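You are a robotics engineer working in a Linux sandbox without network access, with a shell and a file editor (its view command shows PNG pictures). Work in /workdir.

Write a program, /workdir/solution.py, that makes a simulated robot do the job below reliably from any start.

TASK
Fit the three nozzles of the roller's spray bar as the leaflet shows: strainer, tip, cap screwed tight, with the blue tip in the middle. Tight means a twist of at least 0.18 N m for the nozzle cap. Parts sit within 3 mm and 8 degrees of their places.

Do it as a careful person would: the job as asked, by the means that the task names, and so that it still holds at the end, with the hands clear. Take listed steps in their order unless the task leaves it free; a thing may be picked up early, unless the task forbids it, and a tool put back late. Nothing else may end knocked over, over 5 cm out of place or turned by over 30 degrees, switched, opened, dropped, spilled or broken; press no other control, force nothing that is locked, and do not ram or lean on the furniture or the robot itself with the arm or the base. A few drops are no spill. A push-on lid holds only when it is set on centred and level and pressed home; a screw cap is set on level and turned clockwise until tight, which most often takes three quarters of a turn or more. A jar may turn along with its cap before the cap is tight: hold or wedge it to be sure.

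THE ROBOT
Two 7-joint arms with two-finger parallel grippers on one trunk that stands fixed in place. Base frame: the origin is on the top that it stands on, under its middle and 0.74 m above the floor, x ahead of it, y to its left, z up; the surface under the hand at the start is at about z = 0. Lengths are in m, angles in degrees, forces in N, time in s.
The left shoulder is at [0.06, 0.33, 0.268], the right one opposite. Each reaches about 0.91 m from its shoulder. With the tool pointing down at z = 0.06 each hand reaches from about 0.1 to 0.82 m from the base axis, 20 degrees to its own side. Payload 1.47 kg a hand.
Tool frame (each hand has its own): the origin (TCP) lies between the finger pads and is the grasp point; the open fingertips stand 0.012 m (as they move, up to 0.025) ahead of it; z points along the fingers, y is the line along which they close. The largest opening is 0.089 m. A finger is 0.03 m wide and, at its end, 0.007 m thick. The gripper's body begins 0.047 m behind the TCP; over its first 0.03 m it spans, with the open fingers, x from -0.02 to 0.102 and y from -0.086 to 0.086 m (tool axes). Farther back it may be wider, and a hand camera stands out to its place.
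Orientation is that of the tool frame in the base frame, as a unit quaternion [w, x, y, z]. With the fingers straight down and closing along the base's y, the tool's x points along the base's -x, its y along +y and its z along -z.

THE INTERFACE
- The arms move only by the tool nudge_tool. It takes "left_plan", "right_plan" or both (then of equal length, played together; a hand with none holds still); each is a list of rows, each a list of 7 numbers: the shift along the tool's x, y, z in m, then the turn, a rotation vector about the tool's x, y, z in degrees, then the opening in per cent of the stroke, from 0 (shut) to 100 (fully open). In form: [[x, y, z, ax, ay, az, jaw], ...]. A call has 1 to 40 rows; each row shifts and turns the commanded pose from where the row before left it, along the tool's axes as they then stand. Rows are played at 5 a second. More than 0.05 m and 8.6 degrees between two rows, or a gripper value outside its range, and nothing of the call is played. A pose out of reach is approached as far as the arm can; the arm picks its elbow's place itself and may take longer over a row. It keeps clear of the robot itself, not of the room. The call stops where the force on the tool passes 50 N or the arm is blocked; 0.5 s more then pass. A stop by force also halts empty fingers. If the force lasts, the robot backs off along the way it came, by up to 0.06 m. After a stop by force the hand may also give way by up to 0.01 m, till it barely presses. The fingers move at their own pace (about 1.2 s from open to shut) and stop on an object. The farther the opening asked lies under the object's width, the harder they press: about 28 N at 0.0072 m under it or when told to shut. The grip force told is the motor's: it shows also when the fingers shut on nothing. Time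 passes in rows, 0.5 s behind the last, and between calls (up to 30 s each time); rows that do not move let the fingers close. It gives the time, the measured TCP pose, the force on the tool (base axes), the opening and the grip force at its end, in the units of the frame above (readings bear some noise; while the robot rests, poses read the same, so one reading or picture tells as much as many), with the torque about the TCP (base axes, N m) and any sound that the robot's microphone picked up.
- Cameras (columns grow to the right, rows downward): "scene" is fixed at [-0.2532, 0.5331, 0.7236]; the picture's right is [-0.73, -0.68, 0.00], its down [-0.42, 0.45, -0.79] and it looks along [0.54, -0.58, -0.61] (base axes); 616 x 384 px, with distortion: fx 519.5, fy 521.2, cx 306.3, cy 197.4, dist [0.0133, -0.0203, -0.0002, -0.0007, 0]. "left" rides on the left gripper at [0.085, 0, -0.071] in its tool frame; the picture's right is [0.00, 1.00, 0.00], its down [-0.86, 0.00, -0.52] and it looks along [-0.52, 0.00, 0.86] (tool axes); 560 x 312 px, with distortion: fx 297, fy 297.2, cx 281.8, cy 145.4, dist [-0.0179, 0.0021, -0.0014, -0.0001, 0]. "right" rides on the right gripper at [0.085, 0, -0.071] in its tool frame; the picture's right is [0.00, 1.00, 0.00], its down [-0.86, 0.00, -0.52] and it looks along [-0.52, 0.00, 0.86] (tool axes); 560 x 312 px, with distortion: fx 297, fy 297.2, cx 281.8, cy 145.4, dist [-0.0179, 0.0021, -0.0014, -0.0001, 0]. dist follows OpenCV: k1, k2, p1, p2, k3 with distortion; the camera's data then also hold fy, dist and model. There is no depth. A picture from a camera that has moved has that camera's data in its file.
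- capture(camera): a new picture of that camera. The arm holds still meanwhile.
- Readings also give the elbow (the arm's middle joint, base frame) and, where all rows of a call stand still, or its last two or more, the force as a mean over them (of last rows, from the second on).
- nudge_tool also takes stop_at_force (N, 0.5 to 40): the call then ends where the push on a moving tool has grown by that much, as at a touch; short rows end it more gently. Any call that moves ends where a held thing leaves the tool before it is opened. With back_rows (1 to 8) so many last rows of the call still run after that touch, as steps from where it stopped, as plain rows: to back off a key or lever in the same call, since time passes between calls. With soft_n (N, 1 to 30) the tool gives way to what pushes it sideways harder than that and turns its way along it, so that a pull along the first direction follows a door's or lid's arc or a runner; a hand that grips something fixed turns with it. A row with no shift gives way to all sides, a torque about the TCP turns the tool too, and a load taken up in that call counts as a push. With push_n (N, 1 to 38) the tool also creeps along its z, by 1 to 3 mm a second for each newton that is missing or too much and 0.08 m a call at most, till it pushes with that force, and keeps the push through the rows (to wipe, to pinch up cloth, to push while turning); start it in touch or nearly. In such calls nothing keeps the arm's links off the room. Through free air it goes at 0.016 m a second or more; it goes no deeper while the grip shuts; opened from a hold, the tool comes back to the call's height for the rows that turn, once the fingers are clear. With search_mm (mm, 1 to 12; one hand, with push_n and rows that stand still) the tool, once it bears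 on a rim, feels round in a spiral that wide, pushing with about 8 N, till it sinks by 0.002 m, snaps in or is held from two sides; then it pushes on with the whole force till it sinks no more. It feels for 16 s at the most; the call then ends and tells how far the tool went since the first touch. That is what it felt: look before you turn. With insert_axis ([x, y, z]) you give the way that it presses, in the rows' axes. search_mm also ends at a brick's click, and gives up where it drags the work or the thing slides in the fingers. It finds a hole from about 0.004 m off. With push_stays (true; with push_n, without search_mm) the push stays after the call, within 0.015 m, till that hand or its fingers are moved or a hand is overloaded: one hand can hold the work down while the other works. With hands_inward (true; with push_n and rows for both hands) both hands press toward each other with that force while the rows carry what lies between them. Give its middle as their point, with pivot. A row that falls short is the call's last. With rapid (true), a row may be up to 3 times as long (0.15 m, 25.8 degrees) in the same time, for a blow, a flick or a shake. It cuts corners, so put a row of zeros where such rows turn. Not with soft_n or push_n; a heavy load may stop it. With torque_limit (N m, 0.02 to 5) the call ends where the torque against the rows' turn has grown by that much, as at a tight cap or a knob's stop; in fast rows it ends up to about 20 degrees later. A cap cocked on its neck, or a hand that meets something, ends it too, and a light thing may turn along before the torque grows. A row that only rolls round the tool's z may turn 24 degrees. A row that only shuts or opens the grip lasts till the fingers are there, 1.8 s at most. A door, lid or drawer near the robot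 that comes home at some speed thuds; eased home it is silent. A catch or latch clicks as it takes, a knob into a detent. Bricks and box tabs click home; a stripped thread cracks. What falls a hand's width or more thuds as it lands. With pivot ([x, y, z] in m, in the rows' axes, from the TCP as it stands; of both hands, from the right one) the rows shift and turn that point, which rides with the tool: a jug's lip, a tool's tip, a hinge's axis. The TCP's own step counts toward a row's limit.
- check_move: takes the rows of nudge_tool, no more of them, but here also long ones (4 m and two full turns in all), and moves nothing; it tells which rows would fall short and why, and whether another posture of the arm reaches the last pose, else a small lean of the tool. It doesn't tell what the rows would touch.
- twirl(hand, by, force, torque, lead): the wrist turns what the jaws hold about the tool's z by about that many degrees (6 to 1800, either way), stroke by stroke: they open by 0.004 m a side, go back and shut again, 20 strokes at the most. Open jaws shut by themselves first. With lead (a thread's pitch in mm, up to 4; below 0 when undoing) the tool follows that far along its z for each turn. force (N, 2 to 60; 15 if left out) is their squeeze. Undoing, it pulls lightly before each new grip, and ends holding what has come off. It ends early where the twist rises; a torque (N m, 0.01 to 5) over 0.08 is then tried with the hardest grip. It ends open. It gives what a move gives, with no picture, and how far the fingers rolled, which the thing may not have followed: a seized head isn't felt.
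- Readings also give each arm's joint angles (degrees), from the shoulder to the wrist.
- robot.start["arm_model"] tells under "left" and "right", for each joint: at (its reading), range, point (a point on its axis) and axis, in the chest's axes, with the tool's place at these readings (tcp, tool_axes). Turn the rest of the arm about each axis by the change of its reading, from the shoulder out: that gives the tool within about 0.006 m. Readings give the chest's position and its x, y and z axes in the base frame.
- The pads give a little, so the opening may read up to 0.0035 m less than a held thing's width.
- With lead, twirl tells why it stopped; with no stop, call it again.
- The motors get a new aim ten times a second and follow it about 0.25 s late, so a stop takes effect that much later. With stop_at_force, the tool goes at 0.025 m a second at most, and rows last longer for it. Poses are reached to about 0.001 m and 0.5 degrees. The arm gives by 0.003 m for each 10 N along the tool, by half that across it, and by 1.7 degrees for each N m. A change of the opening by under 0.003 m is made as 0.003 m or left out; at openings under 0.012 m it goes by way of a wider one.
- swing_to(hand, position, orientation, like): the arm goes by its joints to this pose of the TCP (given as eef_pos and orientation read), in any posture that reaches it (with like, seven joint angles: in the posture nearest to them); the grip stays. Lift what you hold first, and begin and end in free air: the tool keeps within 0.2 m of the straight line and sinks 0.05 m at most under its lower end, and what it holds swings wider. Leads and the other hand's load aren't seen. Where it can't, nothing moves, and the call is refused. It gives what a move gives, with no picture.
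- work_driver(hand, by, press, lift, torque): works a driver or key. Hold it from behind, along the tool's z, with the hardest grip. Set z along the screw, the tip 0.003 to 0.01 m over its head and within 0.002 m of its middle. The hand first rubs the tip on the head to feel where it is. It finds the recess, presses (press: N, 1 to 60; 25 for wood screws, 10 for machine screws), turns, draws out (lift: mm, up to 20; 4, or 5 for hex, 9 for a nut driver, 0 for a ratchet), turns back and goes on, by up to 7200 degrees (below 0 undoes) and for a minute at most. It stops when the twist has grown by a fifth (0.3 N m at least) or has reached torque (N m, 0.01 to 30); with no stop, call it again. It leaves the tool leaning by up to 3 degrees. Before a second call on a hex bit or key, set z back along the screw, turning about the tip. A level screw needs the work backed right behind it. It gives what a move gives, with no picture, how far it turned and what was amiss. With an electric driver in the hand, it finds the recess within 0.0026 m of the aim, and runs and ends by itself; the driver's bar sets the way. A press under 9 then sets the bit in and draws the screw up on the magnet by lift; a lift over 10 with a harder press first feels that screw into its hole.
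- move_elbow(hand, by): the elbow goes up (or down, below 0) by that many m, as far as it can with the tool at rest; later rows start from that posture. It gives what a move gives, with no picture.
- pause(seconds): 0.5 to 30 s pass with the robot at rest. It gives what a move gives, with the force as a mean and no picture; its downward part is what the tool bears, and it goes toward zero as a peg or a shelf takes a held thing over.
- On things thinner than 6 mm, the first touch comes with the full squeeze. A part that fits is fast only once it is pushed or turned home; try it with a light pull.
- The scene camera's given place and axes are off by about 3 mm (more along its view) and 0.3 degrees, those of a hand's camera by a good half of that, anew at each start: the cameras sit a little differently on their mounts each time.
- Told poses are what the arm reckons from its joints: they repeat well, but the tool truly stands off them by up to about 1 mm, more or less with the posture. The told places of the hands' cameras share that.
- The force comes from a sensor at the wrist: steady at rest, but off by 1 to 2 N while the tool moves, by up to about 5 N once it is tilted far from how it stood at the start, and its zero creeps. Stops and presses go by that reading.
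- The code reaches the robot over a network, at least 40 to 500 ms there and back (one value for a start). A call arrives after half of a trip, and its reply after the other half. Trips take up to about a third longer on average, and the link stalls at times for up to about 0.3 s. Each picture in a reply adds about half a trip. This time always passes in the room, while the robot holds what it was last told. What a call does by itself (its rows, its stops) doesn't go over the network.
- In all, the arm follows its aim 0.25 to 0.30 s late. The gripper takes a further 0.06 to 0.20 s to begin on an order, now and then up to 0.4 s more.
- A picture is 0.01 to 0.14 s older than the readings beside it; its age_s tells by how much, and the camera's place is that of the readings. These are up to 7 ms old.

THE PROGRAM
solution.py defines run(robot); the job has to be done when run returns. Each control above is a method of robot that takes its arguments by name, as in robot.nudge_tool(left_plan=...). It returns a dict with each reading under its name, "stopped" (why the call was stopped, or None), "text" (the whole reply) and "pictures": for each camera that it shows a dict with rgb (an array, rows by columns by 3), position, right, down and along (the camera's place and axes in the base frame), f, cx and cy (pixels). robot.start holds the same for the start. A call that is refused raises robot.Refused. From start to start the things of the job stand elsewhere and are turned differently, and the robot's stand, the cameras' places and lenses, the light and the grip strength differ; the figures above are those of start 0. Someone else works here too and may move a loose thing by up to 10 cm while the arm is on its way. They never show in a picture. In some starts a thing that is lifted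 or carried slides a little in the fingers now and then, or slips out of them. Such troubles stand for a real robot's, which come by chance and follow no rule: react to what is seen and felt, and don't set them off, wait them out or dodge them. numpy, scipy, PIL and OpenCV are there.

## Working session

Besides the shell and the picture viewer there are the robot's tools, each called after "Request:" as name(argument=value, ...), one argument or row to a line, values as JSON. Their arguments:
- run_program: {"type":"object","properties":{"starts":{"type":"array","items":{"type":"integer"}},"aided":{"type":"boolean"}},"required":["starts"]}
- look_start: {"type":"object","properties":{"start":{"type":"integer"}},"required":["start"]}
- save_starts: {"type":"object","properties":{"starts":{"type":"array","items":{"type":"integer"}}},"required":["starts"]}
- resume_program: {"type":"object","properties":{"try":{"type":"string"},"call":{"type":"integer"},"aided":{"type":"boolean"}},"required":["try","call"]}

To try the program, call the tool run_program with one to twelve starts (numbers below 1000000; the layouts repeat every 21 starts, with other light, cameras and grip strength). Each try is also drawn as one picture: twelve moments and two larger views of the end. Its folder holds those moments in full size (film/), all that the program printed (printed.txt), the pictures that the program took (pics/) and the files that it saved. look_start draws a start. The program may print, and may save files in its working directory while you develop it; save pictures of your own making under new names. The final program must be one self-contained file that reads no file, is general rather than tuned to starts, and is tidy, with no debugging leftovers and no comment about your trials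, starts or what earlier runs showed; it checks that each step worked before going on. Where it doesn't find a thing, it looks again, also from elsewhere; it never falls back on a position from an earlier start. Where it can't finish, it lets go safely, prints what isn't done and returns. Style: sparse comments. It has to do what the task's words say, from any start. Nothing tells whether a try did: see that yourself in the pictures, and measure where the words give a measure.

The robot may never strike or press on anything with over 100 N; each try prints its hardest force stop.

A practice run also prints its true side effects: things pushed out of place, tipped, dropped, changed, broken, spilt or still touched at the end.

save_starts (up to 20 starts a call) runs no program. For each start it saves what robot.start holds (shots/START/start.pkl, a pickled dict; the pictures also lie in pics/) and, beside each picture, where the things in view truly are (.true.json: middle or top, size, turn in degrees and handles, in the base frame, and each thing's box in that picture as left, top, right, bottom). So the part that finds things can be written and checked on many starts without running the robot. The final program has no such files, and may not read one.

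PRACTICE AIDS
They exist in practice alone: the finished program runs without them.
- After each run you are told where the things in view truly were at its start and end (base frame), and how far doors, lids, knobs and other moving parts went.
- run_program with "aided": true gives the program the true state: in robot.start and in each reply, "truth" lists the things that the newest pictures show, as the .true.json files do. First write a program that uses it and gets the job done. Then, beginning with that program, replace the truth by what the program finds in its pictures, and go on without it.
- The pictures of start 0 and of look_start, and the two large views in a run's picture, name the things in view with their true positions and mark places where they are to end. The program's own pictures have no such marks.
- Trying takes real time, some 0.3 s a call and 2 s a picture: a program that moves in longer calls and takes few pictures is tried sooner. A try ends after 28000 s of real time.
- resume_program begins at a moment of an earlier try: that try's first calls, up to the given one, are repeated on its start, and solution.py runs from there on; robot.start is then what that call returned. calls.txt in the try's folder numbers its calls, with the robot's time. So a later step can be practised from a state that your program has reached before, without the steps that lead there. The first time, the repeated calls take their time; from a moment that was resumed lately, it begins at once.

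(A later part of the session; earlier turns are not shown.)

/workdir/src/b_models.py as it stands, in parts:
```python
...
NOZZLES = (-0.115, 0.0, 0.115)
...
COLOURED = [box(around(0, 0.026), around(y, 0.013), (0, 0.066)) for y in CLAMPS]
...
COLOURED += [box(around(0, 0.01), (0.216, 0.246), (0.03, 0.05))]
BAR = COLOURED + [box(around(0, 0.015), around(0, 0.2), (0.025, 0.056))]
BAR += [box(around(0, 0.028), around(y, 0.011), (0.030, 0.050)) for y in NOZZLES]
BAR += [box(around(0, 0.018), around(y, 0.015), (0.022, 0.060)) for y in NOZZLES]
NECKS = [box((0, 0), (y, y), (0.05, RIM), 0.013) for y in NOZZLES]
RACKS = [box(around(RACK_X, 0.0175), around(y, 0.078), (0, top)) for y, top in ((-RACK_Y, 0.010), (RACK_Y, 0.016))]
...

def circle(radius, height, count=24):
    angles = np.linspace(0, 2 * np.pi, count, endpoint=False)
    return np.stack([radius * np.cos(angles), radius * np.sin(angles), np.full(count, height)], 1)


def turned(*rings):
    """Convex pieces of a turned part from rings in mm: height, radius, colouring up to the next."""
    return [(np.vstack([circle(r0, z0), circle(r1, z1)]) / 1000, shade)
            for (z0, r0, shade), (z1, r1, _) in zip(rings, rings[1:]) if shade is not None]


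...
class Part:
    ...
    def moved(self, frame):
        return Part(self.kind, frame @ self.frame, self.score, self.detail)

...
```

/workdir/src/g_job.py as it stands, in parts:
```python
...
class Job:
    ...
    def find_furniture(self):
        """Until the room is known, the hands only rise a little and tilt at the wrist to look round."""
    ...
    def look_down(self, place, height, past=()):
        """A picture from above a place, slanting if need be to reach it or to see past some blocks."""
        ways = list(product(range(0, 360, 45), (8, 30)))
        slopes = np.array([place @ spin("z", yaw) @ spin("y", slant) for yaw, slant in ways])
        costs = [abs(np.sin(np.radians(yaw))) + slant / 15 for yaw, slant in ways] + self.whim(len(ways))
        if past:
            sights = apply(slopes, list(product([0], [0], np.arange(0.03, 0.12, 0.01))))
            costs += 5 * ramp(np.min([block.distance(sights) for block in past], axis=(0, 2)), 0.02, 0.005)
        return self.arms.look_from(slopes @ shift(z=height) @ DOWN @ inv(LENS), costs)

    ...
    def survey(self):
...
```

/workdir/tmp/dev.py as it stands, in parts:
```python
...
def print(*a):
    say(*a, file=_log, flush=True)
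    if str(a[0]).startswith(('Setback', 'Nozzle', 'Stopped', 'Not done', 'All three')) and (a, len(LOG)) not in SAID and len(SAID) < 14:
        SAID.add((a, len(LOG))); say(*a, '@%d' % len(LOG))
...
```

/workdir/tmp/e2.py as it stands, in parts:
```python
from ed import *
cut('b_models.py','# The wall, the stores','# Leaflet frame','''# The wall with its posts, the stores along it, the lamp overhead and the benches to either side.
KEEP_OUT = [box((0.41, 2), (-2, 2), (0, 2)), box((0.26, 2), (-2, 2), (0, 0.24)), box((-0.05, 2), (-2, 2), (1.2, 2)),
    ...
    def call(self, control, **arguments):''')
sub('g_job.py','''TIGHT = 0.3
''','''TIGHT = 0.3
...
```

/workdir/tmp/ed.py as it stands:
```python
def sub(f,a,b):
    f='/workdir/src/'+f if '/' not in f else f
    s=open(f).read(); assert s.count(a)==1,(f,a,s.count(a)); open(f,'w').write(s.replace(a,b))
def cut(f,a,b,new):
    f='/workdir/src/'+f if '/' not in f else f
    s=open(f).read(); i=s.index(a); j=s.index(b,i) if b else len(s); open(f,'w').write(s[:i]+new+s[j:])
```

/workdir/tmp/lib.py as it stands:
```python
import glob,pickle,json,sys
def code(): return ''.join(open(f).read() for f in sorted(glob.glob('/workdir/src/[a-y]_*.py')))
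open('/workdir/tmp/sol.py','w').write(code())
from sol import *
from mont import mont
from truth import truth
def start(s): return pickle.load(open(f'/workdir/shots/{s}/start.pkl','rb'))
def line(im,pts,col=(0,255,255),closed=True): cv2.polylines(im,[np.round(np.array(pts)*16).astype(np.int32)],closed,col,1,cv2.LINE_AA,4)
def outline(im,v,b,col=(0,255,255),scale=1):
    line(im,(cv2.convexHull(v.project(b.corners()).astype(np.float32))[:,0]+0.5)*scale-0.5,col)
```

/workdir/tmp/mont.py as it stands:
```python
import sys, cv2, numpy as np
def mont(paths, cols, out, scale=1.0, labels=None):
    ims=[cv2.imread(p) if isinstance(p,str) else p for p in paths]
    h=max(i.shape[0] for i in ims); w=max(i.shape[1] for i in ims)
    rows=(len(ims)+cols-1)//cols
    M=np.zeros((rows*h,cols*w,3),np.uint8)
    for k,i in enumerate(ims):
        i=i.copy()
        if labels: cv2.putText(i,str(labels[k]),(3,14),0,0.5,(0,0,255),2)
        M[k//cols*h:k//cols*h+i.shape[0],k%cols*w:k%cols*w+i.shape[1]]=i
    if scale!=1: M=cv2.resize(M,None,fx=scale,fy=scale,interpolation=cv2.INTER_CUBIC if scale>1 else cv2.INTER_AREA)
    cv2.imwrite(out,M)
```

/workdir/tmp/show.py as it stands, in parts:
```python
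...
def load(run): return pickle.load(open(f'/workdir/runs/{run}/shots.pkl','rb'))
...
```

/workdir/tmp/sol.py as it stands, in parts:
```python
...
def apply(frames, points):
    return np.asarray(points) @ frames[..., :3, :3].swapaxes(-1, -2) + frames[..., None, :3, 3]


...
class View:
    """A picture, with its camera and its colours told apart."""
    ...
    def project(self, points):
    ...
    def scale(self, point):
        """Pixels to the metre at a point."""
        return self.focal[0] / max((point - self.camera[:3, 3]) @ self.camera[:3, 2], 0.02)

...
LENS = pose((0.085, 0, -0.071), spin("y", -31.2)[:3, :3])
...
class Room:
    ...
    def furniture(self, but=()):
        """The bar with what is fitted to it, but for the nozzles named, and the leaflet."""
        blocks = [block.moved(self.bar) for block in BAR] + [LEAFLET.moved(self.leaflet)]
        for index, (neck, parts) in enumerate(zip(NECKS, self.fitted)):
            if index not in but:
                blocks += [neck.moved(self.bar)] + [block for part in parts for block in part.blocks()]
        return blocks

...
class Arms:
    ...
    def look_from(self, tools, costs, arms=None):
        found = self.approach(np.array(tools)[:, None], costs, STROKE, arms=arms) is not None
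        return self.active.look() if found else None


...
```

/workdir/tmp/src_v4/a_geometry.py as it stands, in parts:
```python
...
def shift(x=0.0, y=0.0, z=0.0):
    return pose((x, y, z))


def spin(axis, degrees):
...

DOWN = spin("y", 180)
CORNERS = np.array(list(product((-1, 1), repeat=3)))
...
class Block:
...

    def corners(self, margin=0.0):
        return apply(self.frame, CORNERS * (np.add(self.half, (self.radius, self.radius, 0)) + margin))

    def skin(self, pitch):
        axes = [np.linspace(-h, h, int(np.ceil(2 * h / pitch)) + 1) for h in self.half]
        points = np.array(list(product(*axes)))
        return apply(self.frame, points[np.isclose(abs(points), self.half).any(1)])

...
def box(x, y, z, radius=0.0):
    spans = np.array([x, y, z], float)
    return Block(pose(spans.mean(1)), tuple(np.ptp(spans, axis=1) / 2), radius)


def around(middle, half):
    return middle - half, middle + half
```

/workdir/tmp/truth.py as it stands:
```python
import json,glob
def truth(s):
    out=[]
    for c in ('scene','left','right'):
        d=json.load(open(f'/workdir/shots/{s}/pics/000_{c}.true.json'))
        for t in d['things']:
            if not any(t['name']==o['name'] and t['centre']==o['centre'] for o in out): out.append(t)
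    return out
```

Request:
run_program(
  starts=[221,222,223,224,225,226,227,228,229,230],
)

```text
start 221: the program ran to its end; ended at 1062 s after 566 calls; force stops 0; side effects: none; picture: runs/048_start221/film.png
truly, at the start (base frame, m): nozzle strainer middle [0.336, 0.446, 0.016], turned -84.0 degrees; red spray tip middle [0.198, 0.106, 0.015], turned -135.0 degrees; nozzle strainer middle [0.648, 0.449, 0.016], turned 145.0 degrees; blue spray tip middle [0.307, 0.271, 0.011], turned 83.0 degrees; nozzle strainer middle [0.34, 0.309, 0.016], turned 24.0 degrees; red spray tip middle [0.091, 0.122, 0.011], turned -79.0 degrees; nozzle cap middle [0.276, 0.015, 0.009], turned -141.0 degrees; nozzle cap middle [0.361, 0.523, 0.009], turned -80.0 degrees; nozzle cap middle [0.399, 0.278, 0.009], turned 78.0 degrees; spray bar leaflet middle [0.665, 0.053, 0.133], turned -134.0 degrees
truly, at the end (base frame, m): red spray tip middle [0.364, 0.11, 0.1], turned -137.0 degrees; blue spray tip middle [0.445, 0.191, 0.1], turned 68.0 degrees; red spray tip middle [0.527, 0.272, 0.1], turned -55.0 degrees; nozzle cap middle [0.445, 0.191, 0.092], turned 156.0 degrees; nozzle cap middle [0.527, 0.272, 0.092], turned -90.0 degrees; nozzle cap middle [0.364, 0.11, 0.092], turned 47.0 degrees; spray bar leaflet middle [0.665, 0.053, 0.133], turned -134.0 degrees
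Setback: the red tip was not gripped as meant.
All three nozzles are fitted and tight.

start 222: the program ran to its end; ended at 1210 s after 527 calls; force stops 0; side effects: none; picture: runs/048_start222/film.png
truly, at the start (base frame, m): nozzle strainer middle [0.204, 0.229, 0.02], turned -136.0 degrees; red spray tip middle [0.185, -0.162, 0.011], turned 8.0 degrees; nozzle strainer middle [0.237, -0.13, 0.016], turned 61.0 degrees; blue spray tip middle [0.148, -0.094, 0.011], turned 28.0 degrees; nozzle strainer middle [0.222, -0.007, 0.016], turned -149.0 degrees; red spray tip middle [0.19, -0.416, 0.011], turned 61.0 degrees; nozzle cap middle [0.143, 0.16, 0.009], turned 81.0 degrees; nozzle cap middle [0.294, 0.177, 0.009], turned -7.0 degrees; nozzle cap middle [0.095, 0.017, 0.009], turned -105.0 degrees; spray bar leaflet middle [0.533, -0.138, 0.133], turned -72.0 degrees; hose clips box middle [0.665, 0.37, 0.045], turned -84.0 degrees
truly, at the end (base frame, m): red spray tip middle [0.329, -0.215, 0.1], turned 25.0 degrees; blue spray tip middle [0.33, -0.1, 0.1], turned 44.0 degrees; red spray tip middle [0.33, 0.015, 0.1], turned -180.0 degrees; nozzle cap middle [0.33, 0.015, 0.092], turned 37.0 degrees; nozzle cap middle [0.33, -0.215, 0.092], turned -74.0 degrees; nozzle cap middle [0.33, -0.1, 0.092], turned -68.0 degrees; spray bar leaflet middle [0.533, -0.138, 0.133], turned -72.0 degrees
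All three nozzles are fitted and tight.

start 223: the program ran to its end; ended at 1962 s after 1077 calls; force stops 0; side effects: none; picture: runs/048_start223/film.png
truly, at the start (base frame, m): nozzle strainer middle [0.501, 0.612, 0.016], turned -6.0 degrees; red spray tip middle [0.277, 0.085, 0.011], turned -45.0 degrees; nozzle strainer middle [0.337, 0.507, 0.016], turned -12.0 degrees; blue spray tip middle [0.261, 0.175, 0.015], turned -158.0 degrees; nozzle strainer middle [0.41, 0.33, 0.016], turned 97.0 degrees; red spray tip middle [0.076, 0.077, 0.011], turned -160.0 degrees; nozzle cap middle [0.34, 0.184, 0.009], turned -13.0 degrees; nozzle cap middle [0.275, 0.349, 0.009], turned 49.0 degrees; nozzle cap middle [0.378, 0.257, 0.009], turned 126.0 degrees; spray bar leaflet middle [0.616, 0.115, 0.133], turned -151.0 degrees
truly, at the end (base frame, m): red spray tip middle [0.364, 0.109, 0.1], turned 36.0 degrees; blue spray tip middle [0.445, 0.191, 0.1], turned 156.0 degrees; red spray tip middle [0.527, 0.272, 0.1], turned -55.0 degrees; nozzle cap middle [0.527, 0.272, 0.092], turned 16.0 degrees; nozzle cap middle [0.445, 0.191, 0.092], turned 65.0 degrees; nozzle cap middle [0.364, 0.11, 0.092], turned 95.0 degrees; spray bar leaflet middle [0.616, 0.115, 0.133], turned -151.0 degrees
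Setback: the left hand did not get to its place: stopped (left hand): the held thing left the tool; the commanded pose is now the measured one.
Setback: the red tip was not gripped as meant.
Setback: the red tip does not keep its place.
Setback: the red tip slid in the fingers.
Setback: the right hand did not get to its place: stopped (right hand): the held thing left the tool; the commanded pose is now the measured one.
Setback: the red tip was not gripped as meant.
Setback: the cap slid in the fingers.
All three nozzles are fitted and tight.

start 224: the program ran to its end; ended at 1209 s after 631 calls; force stops 0; side effects: none; picture: runs/048_start224/film.png
truly, at the start (base frame, m): nozzle strainer middle [0.13, 0.095, 0.016], turned 123.0 degrees; red spray tip middle [0.243, -0.228, 0.011], turned 35.0 degrees; nozzle strainer middle [0.089, -0.14, 0.016], turned 52.0 degrees; blue spray tip middle [0.01, -0.196, 0.011], turned -37.0 degrees; nozzle strainer middle [0.219, -0.074, 0.016], turned 24.0 degrees; nozzle cap middle [0.08, -0.076, 0.009], turned 10.0 degrees; nozzle cap middle [0.137, -0.238, 0.009], turned 148.0 degrees; nozzle cap middle [0.155, -0.123, 0.009], turned -82.0 degrees; spray bar leaflet middle [0.463, -0.242, 0.133], turned -98.0 degrees; penetrating oil can middle [0.615, -0.67, 0.099], turned -90.0 degrees
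truly, at the end (base frame, m): red spray tip middle [0.28, -0.265, 0.1], turned 19.0 degrees; blue spray tip middle [0.28, -0.15, 0.1], turned 6.0 degrees; red spray tip middle [0.28, -0.035, 0.1], turned 89.0 degrees; nozzle cap middle [0.28, -0.035, 0.092], turned 35.0 degrees; nozzle cap middle [0.28, -0.15, 0.092], turned -129.0 degrees; nozzle cap middle [0.28, -0.265, 0.092], turned -56.0 degrees; spray bar leaflet middle [0.463, -0.242, 0.133], turned -98.0 degrees
Setback: the left hand did not get to its place: it fell short.
All three nozzles are fitted and tight.

start 225: the program ran to its end; ended at 1198 s after 596 calls; force stops 0; side effects: none; picture: runs/048_start225/film.png
truly, at the start (base frame, m): nozzle strainer middle [0.115, 0.178, 0.016], turned 88.0 degrees; red spray tip middle [0.172, -0.281, 0.009], turned 73.0 degrees; nozzle strainer middle [0.2, 0.102, 0.02], turned 21.0 degrees; blue spray tip middle [0.206, -0.104, 0.011], turned -133.0 degrees; nozzle strainer middle [0.15, 0.015, 0.016], turned 95.0 degrees; red spray tip middle [0.318, -0.425, 0.011], turned -91.0 degrees; nozzle cap middle [0.273, 0.007, 0.009], turned 134.0 degrees; nozzle cap middle [0.274, 0.218, 0.009], turned -145.0 degrees; nozzle cap middle [0.097, 0.081, 0.009], turned 119.0 degrees; spray bar leaflet middle [0.562, -0.085, 0.133], turned -107.0 degrees; hose clips box middle [0.665, 0.42, 0.045], turned -84.0 degrees
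truly, at the end (base frame, m): nozzle strainer middle [0.33, 0.064, 0.08], turned 73.0 degrees; red spray tip middle [0.33, -0.165, 0.1], turned -72.0 degrees; nozzle strainer middle [0.33, -0.165, 0.08], turned -45.0 degrees; blue spray tip middle [0.33, -0.051, 0.099], turned -163.0 degrees; nozzle strainer middle [0.33, -0.051, 0.079], turned 148.0 degrees; red spray tip middle [0.33, 0.064, 0.1], turned 1.0 degrees; nozzle cap middle [0.33, -0.165, 0.092], turned 127.0 degrees; nozzle cap middle [0.33, 0.065, 0.092], turned -177.0 degrees; nozzle cap middle [0.33, -0.05, 0.092], turned 98.0 degrees; spray bar leaflet middle [0.562, -0.085, 0.133], turned -107.0 degrees
All three nozzles are fitted and tight.

start 226: the program ran to its end; ended at 1307 s after 565 calls; force stops 0; side effects: none; picture: runs/048_start226/film.png
truly, at the start (base frame, m): nozzle strainer middle [0.012, 0.164, 0.016], turned 100.0 degrees; red spray tip middle [0.082, -0.145, 0.011], turned -94.0 degrees; nozzle strainer middle [0.227, 0.051, 0.016], turned 36.0 degrees; blue spray tip middle [0.248, -0.153, 0.011], turned 3.0 degrees; nozzle strainer middle [0.247, 0.184, 0.016], turned 136.0 degrees; red spray tip middle [0.319, -0.3, 0.011], turned -82.0 degrees; nozzle cap middle [0.325, 0.27, 0.009], turned 80.0 degrees; nozzle cap middle [0.172, -0.099, 0.009], turned -154.0 degrees; nozzle cap middle [0.131, 0.046, 0.009], turned 124.0 degrees; spray bar leaflet middle [0.527, 0.09, 0.133], turned -100.0 degrees
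truly, at the end (base frame, m): red spray tip middle [0.33, -0.115, 0.1], turned -67.0 degrees; blue spray tip middle [0.33, 0.0, 0.1], turned 31.0 degrees; red spray tip middle [0.33, 0.115, 0.1], turned -55.0 degrees; nozzle cap middle [0.33, 0.0, 0.092], turned 70.0 degrees; nozzle cap middle [0.33, -0.115, 0.092], turned -149.0 degrees; nozzle cap middle [0.33, 0.115, 0.092], turned 140.0 degrees; spray bar leaflet middle [0.527, 0.09, 0.133], turned -100.0 degrees
Setback: the strainer was not gripped as meant.
Setback: the cap slid in the fingers.
All three nozzles are fitted and tight.

start 227: the program ran to its end; ended at 1093 s after 523 calls; force stops 0; side effects: none; picture: runs/048_start227/film.png
truly, at the start (base frame, m): nozzle strainer middle [0.101, 0.062, 0.016], turned 13.0 degrees; red spray tip middle [0.062, -0.221, 0.011], turned -164.0 degrees; nozzle strainer middle [0.188, -0.217, 0.016], turned 113.0 degrees; blue spray tip middle [0.14, -0.22, 0.011], turned 107.0 degrees; nozzle strainer middle [0.339, 0.114, 0.016], turned 105.0 degrees; red spray tip middle [0.327, -0.442, 0.011], turned -117.0 degrees; nozzle cap middle [0.285, 0.276, 0.009], turned -58.0 degrees; nozzle cap middle [0.226, -0.083, 0.009], turned 118.0 degrees; nozzle cap middle [0.1, -0.16, 0.009], turned 102.0 degrees; spray bar leaflet middle [0.514, -0.134, 0.133], turned -97.0 degrees; hose clips box middle [0.615, 0.32, 0.045], turned -84.0 degrees
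truly, at the end (base frame, m): red spray tip middle [0.28, -0.265, 0.1], turned -44.0 degrees; blue spray tip middle [0.28, -0.15, 0.1], turned 139.0 degrees; red spray tip middle [0.28, -0.035, 0.1], turned 33.0 degrees; nozzle cap middle [0.28, -0.035, 0.092], turned -129.0 degrees; nozzle cap middle [0.28, -0.265, 0.092], turned 48.0 degrees; nozzle cap middle [0.28, -0.15, 0.092], turned 144.0 degrees; spray bar leaflet middle [0.514, -0.134, 0.133], turned -97.0 degrees
All three nozzles are fitted and tight.

start 228: the program ran to its end; ended at 1191 s after 611 calls; force stops 0; side effects: none; picture: runs/048_start228/film.png
truly, at the start (base frame, m): nozzle strainer middle [0.294, 0.346, 0.016], turned -144.0 degrees; red spray tip middle [0.173, -0.159, 0.011], turned -130.0 degrees; nozzle strainer middle [0.331, 0.229, 0.016], turned 46.0 degrees; blue spray tip middle [0.082, -0.121, 0.011], turned 164.0 degrees; nozzle strainer middle [0.137, 0.015, 0.016], turned 4.0 degrees; red spray tip middle [0.24, -0.367, 0.01], turned 11.0 degrees; nozzle cap middle [0.128, -0.051, 0.009], turned 140.0 degrees; nozzle cap middle [0.017, 0.115, 0.009], turned 156.0 degrees; nozzle cap middle [0.147, 0.096, 0.009], turned -143.0 degrees; spray bar leaflet middle [0.482, -0.059, 0.133], turned -92.0 degrees; hose clips box middle [0.665, 0.42, 0.045], turned -84.0 degrees
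truly, at the end (base frame, m): red spray tip middle [0.329, -0.165, 0.1], turned 160.0 degrees; blue spray tip middle [0.331, -0.05, 0.1], turned -150.0 degrees; red spray tip middle [0.33, 0.065, 0.1], turned -167.0 degrees; nozzle cap middle [0.33, -0.05, 0.092], turned -177.0 degrees; nozzle cap middle [0.33, 0.065, 0.092], turned 157.0 degrees; nozzle cap middle [0.33, -0.165, 0.092], turned -143.0 degrees; spray bar leaflet middle [0.482, -0.059, 0.133], turned -92.0 degrees
Setback: the red tip was not gripped as meant.
All three nozzles are fitted and tight.

start 229: the program ran to its end; ended at 1337 s after 581 calls; force stops 0; side effects: none; picture: runs/048_start229/film.png
truly, at the start (base frame, m): nozzle strainer middle [0.071, -0.157, 0.016], turned 141.0 degrees; red spray tip middle [0.244, -0.411, 0.011], turned -49.0 degrees; nozzle strainer middle [0.331, -0.249, 0.016], turned -136.0 degrees; blue spray tip middle [0.282, -0.187, 0.011], turned -120.0 degrees; nozzle strainer middle [0.425, -0.293, 0.016], turned -30.0 degrees; red spray tip middle [0.55, -0.336, 0.011], turned -123.0 degrees; nozzle cap middle [0.355, -0.458, 0.009], turned 91.0 degrees; nozzle cap middle [0.137, -0.005, 0.009], turned -4.0 degrees; nozzle cap middle [0.348, -0.327, 0.009], turned -119.0 degrees; spray bar leaflet middle [0.505, -0.096, 0.133], turned -42.0 degrees
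truly, at the end (base frame, m): nozzle strainer middle [0.293, -0.11, 0.08], turned 173.0 degrees; red spray tip middle [0.456, -0.273, 0.1], turned -29.0 degrees; blue spray tip middle [0.374, -0.191, 0.1], turned -122.0 degrees; red spray tip middle [0.293, -0.109, 0.1], turned -107.0 degrees; nozzle cap middle [0.293, -0.11, 0.092], turned 110.0 degrees; nozzle cap middle [0.456, -0.272, 0.092], turned -83.0 degrees; nozzle cap middle [0.375, -0.191, 0.092], turned -144.0 degrees; spray bar leaflet middle [0.505, -0.096, 0.133], turned -42.0 degrees
All three nozzles are fitted and tight.

start 230: the program ran to its end; ended at 2488 s after 1188 calls; force stops 0; side effects: none; picture: runs/048_start230/film.png
truly, at the start (base frame, m): nozzle strainer middle [0.573, 0.423, 0.016], turned -143.0 degrees; red spray tip middle [0.162, -0.01, 0.011], turned 28.0 degrees; nozzle strainer middle [0.326, 0.14, 0.016], turned -3.0 degrees; blue spray tip middle [0.347, 0.042, 0.011], turned 87.0 degrees; nozzle strainer middle [0.598, 0.207, 0.016], turned -68.0 degrees; nozzle cap middle [0.285, 0.184, 0.009], turned -71.0 degrees; nozzle cap middle [0.32, 0.251, 0.009], turned 174.0 degrees; nozzle cap middle [0.041, 0.102, 0.009], turned 152.0 degrees; spray bar leaflet middle [0.57, -0.019, 0.133], turned -134.0 degrees
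truly, at the end (base frame, m): red spray tip middle [0.371, -0.131, 0.01], turned 29.0 degrees; blue spray tip middle [0.375, 0.12, 0.1], turned 73.0 degrees; nozzle strainer middle [0.311, 0.068, 0.009], turned -88.0 degrees; red spray tip middle [0.294, 0.039, 0.1], turned -46.0 degrees; nozzle cap middle [0.375, 0.12, 0.092], turned -68.0 degrees; nozzle cap middle [0.32, 0.251, 0.009], turned 174.0 degrees; nozzle cap middle [0.293, 0.039, 0.092], turned 97.0 degrees; spray bar leaflet middle [0.57, -0.019, 0.133], turned -134.0 degrees
Setback: the left hand did not get to its place: stopped (left hand): the held thing left the tool; the commanded pose is now the measured one.
Setback: no strainer was found.
Setback: no strainer was found.
Setback: no strainer was found.
Setback: the red tip slipped out of the fingers.
Setback: no strainer was found.
Setback: no strainer was found.
Setback: no strainer was found.
Setback: no strainer was found.
Setback: no strainer was found.
Setback: no strainer was found.
Not done: nozzle 3 lacks its strainer, red tip, cap.
```

```bash
cd /workdir/tmp; cat > t38.py <<'E'
from lib import *
run='048_start230'; p=np.array([.311,.068,.009]); TB=pickle.load(open('layouts.pkl','rb')); bar=TB[20][0]
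fs=sorted(glob.glob(f'/workdir/runs/{run}/pics/*.png'),key=lambda f:int(f.split('/')[-1].split('_')[0]))
ims=[];lab=[];seen=[]
for f in fs[25:]:
    c=json.load(open(f[:-3]+'json')); c['rgb']=cv2.imread(f)[...,::-1]; v=View(c); px=v.project(p); cam=apply(inv(bar),[v.camera[:3,3]])[0]
    if 30<px[0]<530 and 30<px[1]<250 and (p-v.camera[:3,3])@v.camera[:3,2]>0 and all(norm(cam-s)>0.06 for s in seen):
        seen.append(cam); S=min(6,200/(0.1*v.scale(p)))
        ims.append(cv2.getRectSubPix(cv2.resize(v.rgb[...,::-1],None,fx=S,fy=S,interpolation=cv2.INTER_CUBIC),(200,200),tuple((px+0.5)*S))); lab.append(f.split('/')[-1].split('_')[0]+' '+' '.join(str(int(x*100)) for x in cam))
mont(ims[:24],8,'/workdir/tmp/v.png',labels=lab[:24]); print(apply(inv(bar),[p]))
E
python t38.py
```

```text
[[-0.00798431 -0.08220269  0.009     ]]
```

View /workdir/tmp/v.png

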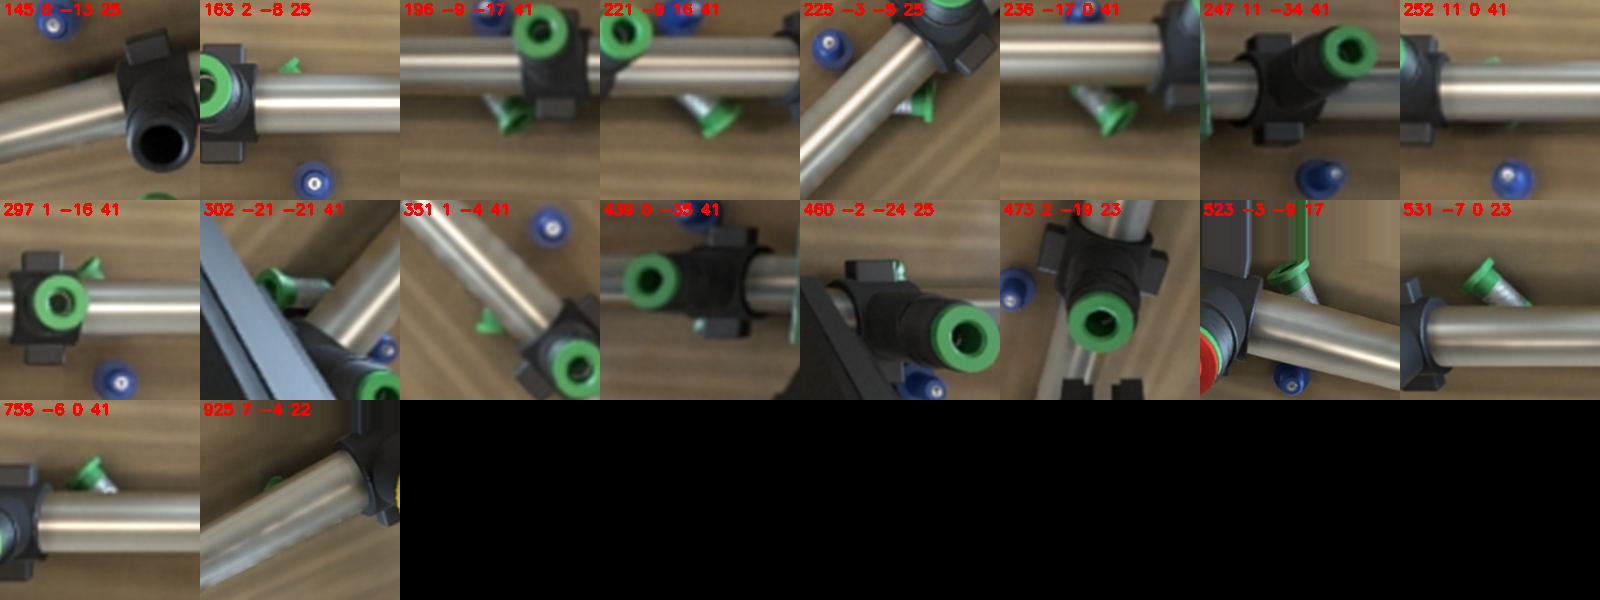

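```bash
cd /workdir/tmp; rm -rf src_v5; cp -r ../src src_v5; python - <<'E'
from ed import *
cut('a_geometry.py','    def corners(self','    def skin(','''    def corners(self, margin=0.0):
        rounding = circle(self.radius, 0, 12 if self.radius else 1)
        return apply(self.frame, (CORNERS[:, None] * np.add(self.half, margin) + rounding).reshape(-1, 3))

''')
s=open('/workdir/src/b_models.py').read(); i=s.index('def circle('); j=s.index('def turned('); c=s[i:j]
sub('b_models.py',c,'')
sub('a_geometry.py','DOWN = spin("y", 180)',c+'DOWN = spin("y", 180)')
sub('b_models.py','''BAR = COLOURED + [box(around(0, 0.015), around(0, 0.2), (0.025, 0.056))]
BAR += [box(around(0, 0.028), around(y, 0.011), (0.030, 0.050)) for y in NOZZLES]
BAR += [box(around(0, 0.018), around(y, 0.015), (0.022, 0.060)) for y in NOZZLES]
''','''PIPE = shift(z=0.04) @ spin("x", -90)
BAR = COLOURED + [box((0, 0), (0, 0), around(0, 0.2), 0.013).moved(PIPE)]
BAR += [box((0, 0), (0, 0), around(y, 0.015), 0.018).moved(PIPE) for y in NOZZLES]
BAR += [box(around(0, 0.028), around(y, 0.011), (0.030, 0.050)) for y in NOZZLES]
''')
sub('g_job.py','product(range(0, 360, 45), (8, 30)))','product(range(0, 360, 45), (8, 30, -55)))')
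sub('g_job.py','+ slant / 15 for yaw','+ abs(slant) / 15 for yaw')
E
cat > x_side.py <<'E'

# test hook: side views of the bar
def work(self):
    self.find_furniture(); self.survey()
    for y in (-0.085, 0.03, 0.14):
        self.look_down(self.room.bar @ shift(0, y), 0.26, self.room.furniture())
    for yaw, slant, h in ((0, -65, 0.22), (-45, -60, 0.2), (45, -60, 0.2)):
        self.arms.look_from([self.room.bar @ shift(0, 0, 0.02) @ spin("z", yaw) @ spin("y", slant) @ shift(z=h) @ DOWN @ inv(LENS)], [0])
Job.work = work
Job.undone = lambda self: ['test']
E
./build.sh tmp/x_side.py
```

```text
1635 solution.py
```

Request:
run_program(
  starts=[210],
  aided=true,
)

```text
start 210: the program ran to its end; ended at 132 s after 77 calls; force stops 0; side effects: none; picture: runs/049_start210/film.png
truly, at the start (base frame, m): nozzle strainer middle [0.256, 0.1, 0.016], turned -150.0 degrees; red spray tip middle [0.071, -0.175, 0.011], turned -18.0 degrees; nozzle strainer middle [0.222, -0.09, 0.016], turned -124.0 degrees; blue spray tip middle [0.231, 0.029, 0.011], turned 2.0 degrees; nozzle strainer middle [0.099, 0.126, 0.016], turned -104.0 degrees; red spray tip middle [0.378, -0.307, 0.011], turned -60.0 degrees; nozzle cap middle [0.383, 0.049, 0.009], turned -75.0 degrees; nozzle cap middle [0.289, -0.014, 0.009], turned 100.0 degrees; nozzle cap middle [0.158, -0.086, 0.009], turned 57.0 degrees; spray bar leaflet middle [0.551, 0.055, 0.133], turned -93.0 degrees
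truly, at the end (base frame, m): nozzle strainer middle [0.256, 0.1, 0.016], turned -150.0 degrees; nozzle strainer middle [0.222, -0.09, 0.016], turned -124.0 degrees; blue spray tip middle [0.231, 0.029, 0.011], turned 2.0 degrees; nozzle strainer middle [0.099, 0.126, 0.016], turned -104.0 degrees; nozzle cap middle [0.383, 0.049, 0.009], turned -75.0 degrees; nozzle cap middle [0.289, -0.014, 0.009], turned 100.0 degrees; spray bar leaflet middle [0.551, 0.055, 0.133], turned -93.0 degrees
Not done: test. @20
```

```bash
cd /workdir && cp tmp/final_v2.py solution.py && md5sum solution.py && ls && ls tmp | head -100 && diff -r src tmp/src_v5
```

```text
422cd167d0300d2c91e017bcb65efb8f  solution.py
pics
runs
shots
solution.py
src
start0
tmp
bars.pkl
base.py
bot2.py
build.sh
crop.py
dev.py
e1.py
e2.py
e3.py
e4.py
e5.py
e6.py
e7.py
e8.py
e9.py
ed.py
final_v1.py
final_v2.py
g1.py
g2.py
g3.py
g4.py
geo.py
kin.py
layouts.pkl
lg.sh
lib.py
m0.png
m1.png
m1.py
m1.txt
m2.txt
mock.py
mont.py
mrun.py
o1.txt
o2.txt
pics.py
s0.png
show.py
sol.py
src_v4
src_v5
story.py
t1.py
t10.py
t11.py
t12.py
t13.py
t14.py
t15.py
t16.py
t17.py
t18.py
t19.py
t2.py
t20.py
t21.py
t22.py
t23.py
t24.py
t25.py
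t26.py
t27.py
t28.py
t29.py
t3.py
t30.py
t31.py
t32.py
t33.py
t34.py
t35.py
t36.py
t37.py
t38.py
t4.py
t5.py
t6.py
t7.py
t8.py
t9.py
trk.py
truth.py
v.png
v0.png
v1.png
view.py
x2.py
x_blind.py
x_cap.py
x_drop.py
x_flip.py
x_hem.py
x_insp.py
x_side.py
x_up.py
xh.py
xres.py
diff -r src/a_geometry.py tmp/src_v5/a_geometry.py
65,69d64
< def circle(radius, height, count=24):
<     angles = np.linspace(0, 2 * np.pi, count, endpoint=False)
<     return np.stack([radius * np.cos(angles), radius * np.sin(angles), np.full(count, height)], 1)
< 
< 
85,86c80
<         rounding = circle(self.radius, 0, 12 if self.radius else 1)
<         return apply(self.frame, (CORNERS[:, None] * np.add(self.half, margin) + rounding).reshape(-1, 3))
---
>         return apply(self.frame, CORNERS * (np.add(self.half, (self.radius, self.radius, 0)) + margin))
diff -r src/b_models.py tmp/src_v5/b_models.py
15,17c15
< PIPE = shift(z=0.04) @ spin("x", -90)
< BAR = COLOURED + [box((0, 0), (0, 0), around(0, 0.2), 0.013).moved(PIPE)]
< BAR += [box((0, 0), (0, 0), around(y, 0.015), 0.018).moved(PIPE) for y in NOZZLES]
---
> BAR = COLOURED + [box(around(0, 0.015), around(0, 0.2), (0.025, 0.056))]
18a17
> BAR += [box(around(0, 0.018), around(y, 0.015), (0.022, 0.060)) for y in NOZZLES]
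44a44,48
> 
> 
> def circle(radius, height, count=24):
>     angles = np.linspace(0, 2 * np.pi, count, endpoint=False)
>     return np.stack([radius * np.cos(angles), radius * np.sin(angles), np.full(count, height)], 1)
diff -r src/g_job.py tmp/src_v5/g_job.py
55c55
<         ways = list(product(range(0, 360, 45), (8, 30, -55)))
---
>         ways = list(product(range(0, 360, 45), (8, 30)))
57c57
<         costs = [abs(np.sin(np.radians(yaw))) + abs(slant) / 15 for yaw, slant in ways] + self.whim(len(ways))
---
>         costs = [abs(np.sin(np.radians(yaw))) + slant / 15 for yaw, slant in ways] + self.whim(len(ways))
```

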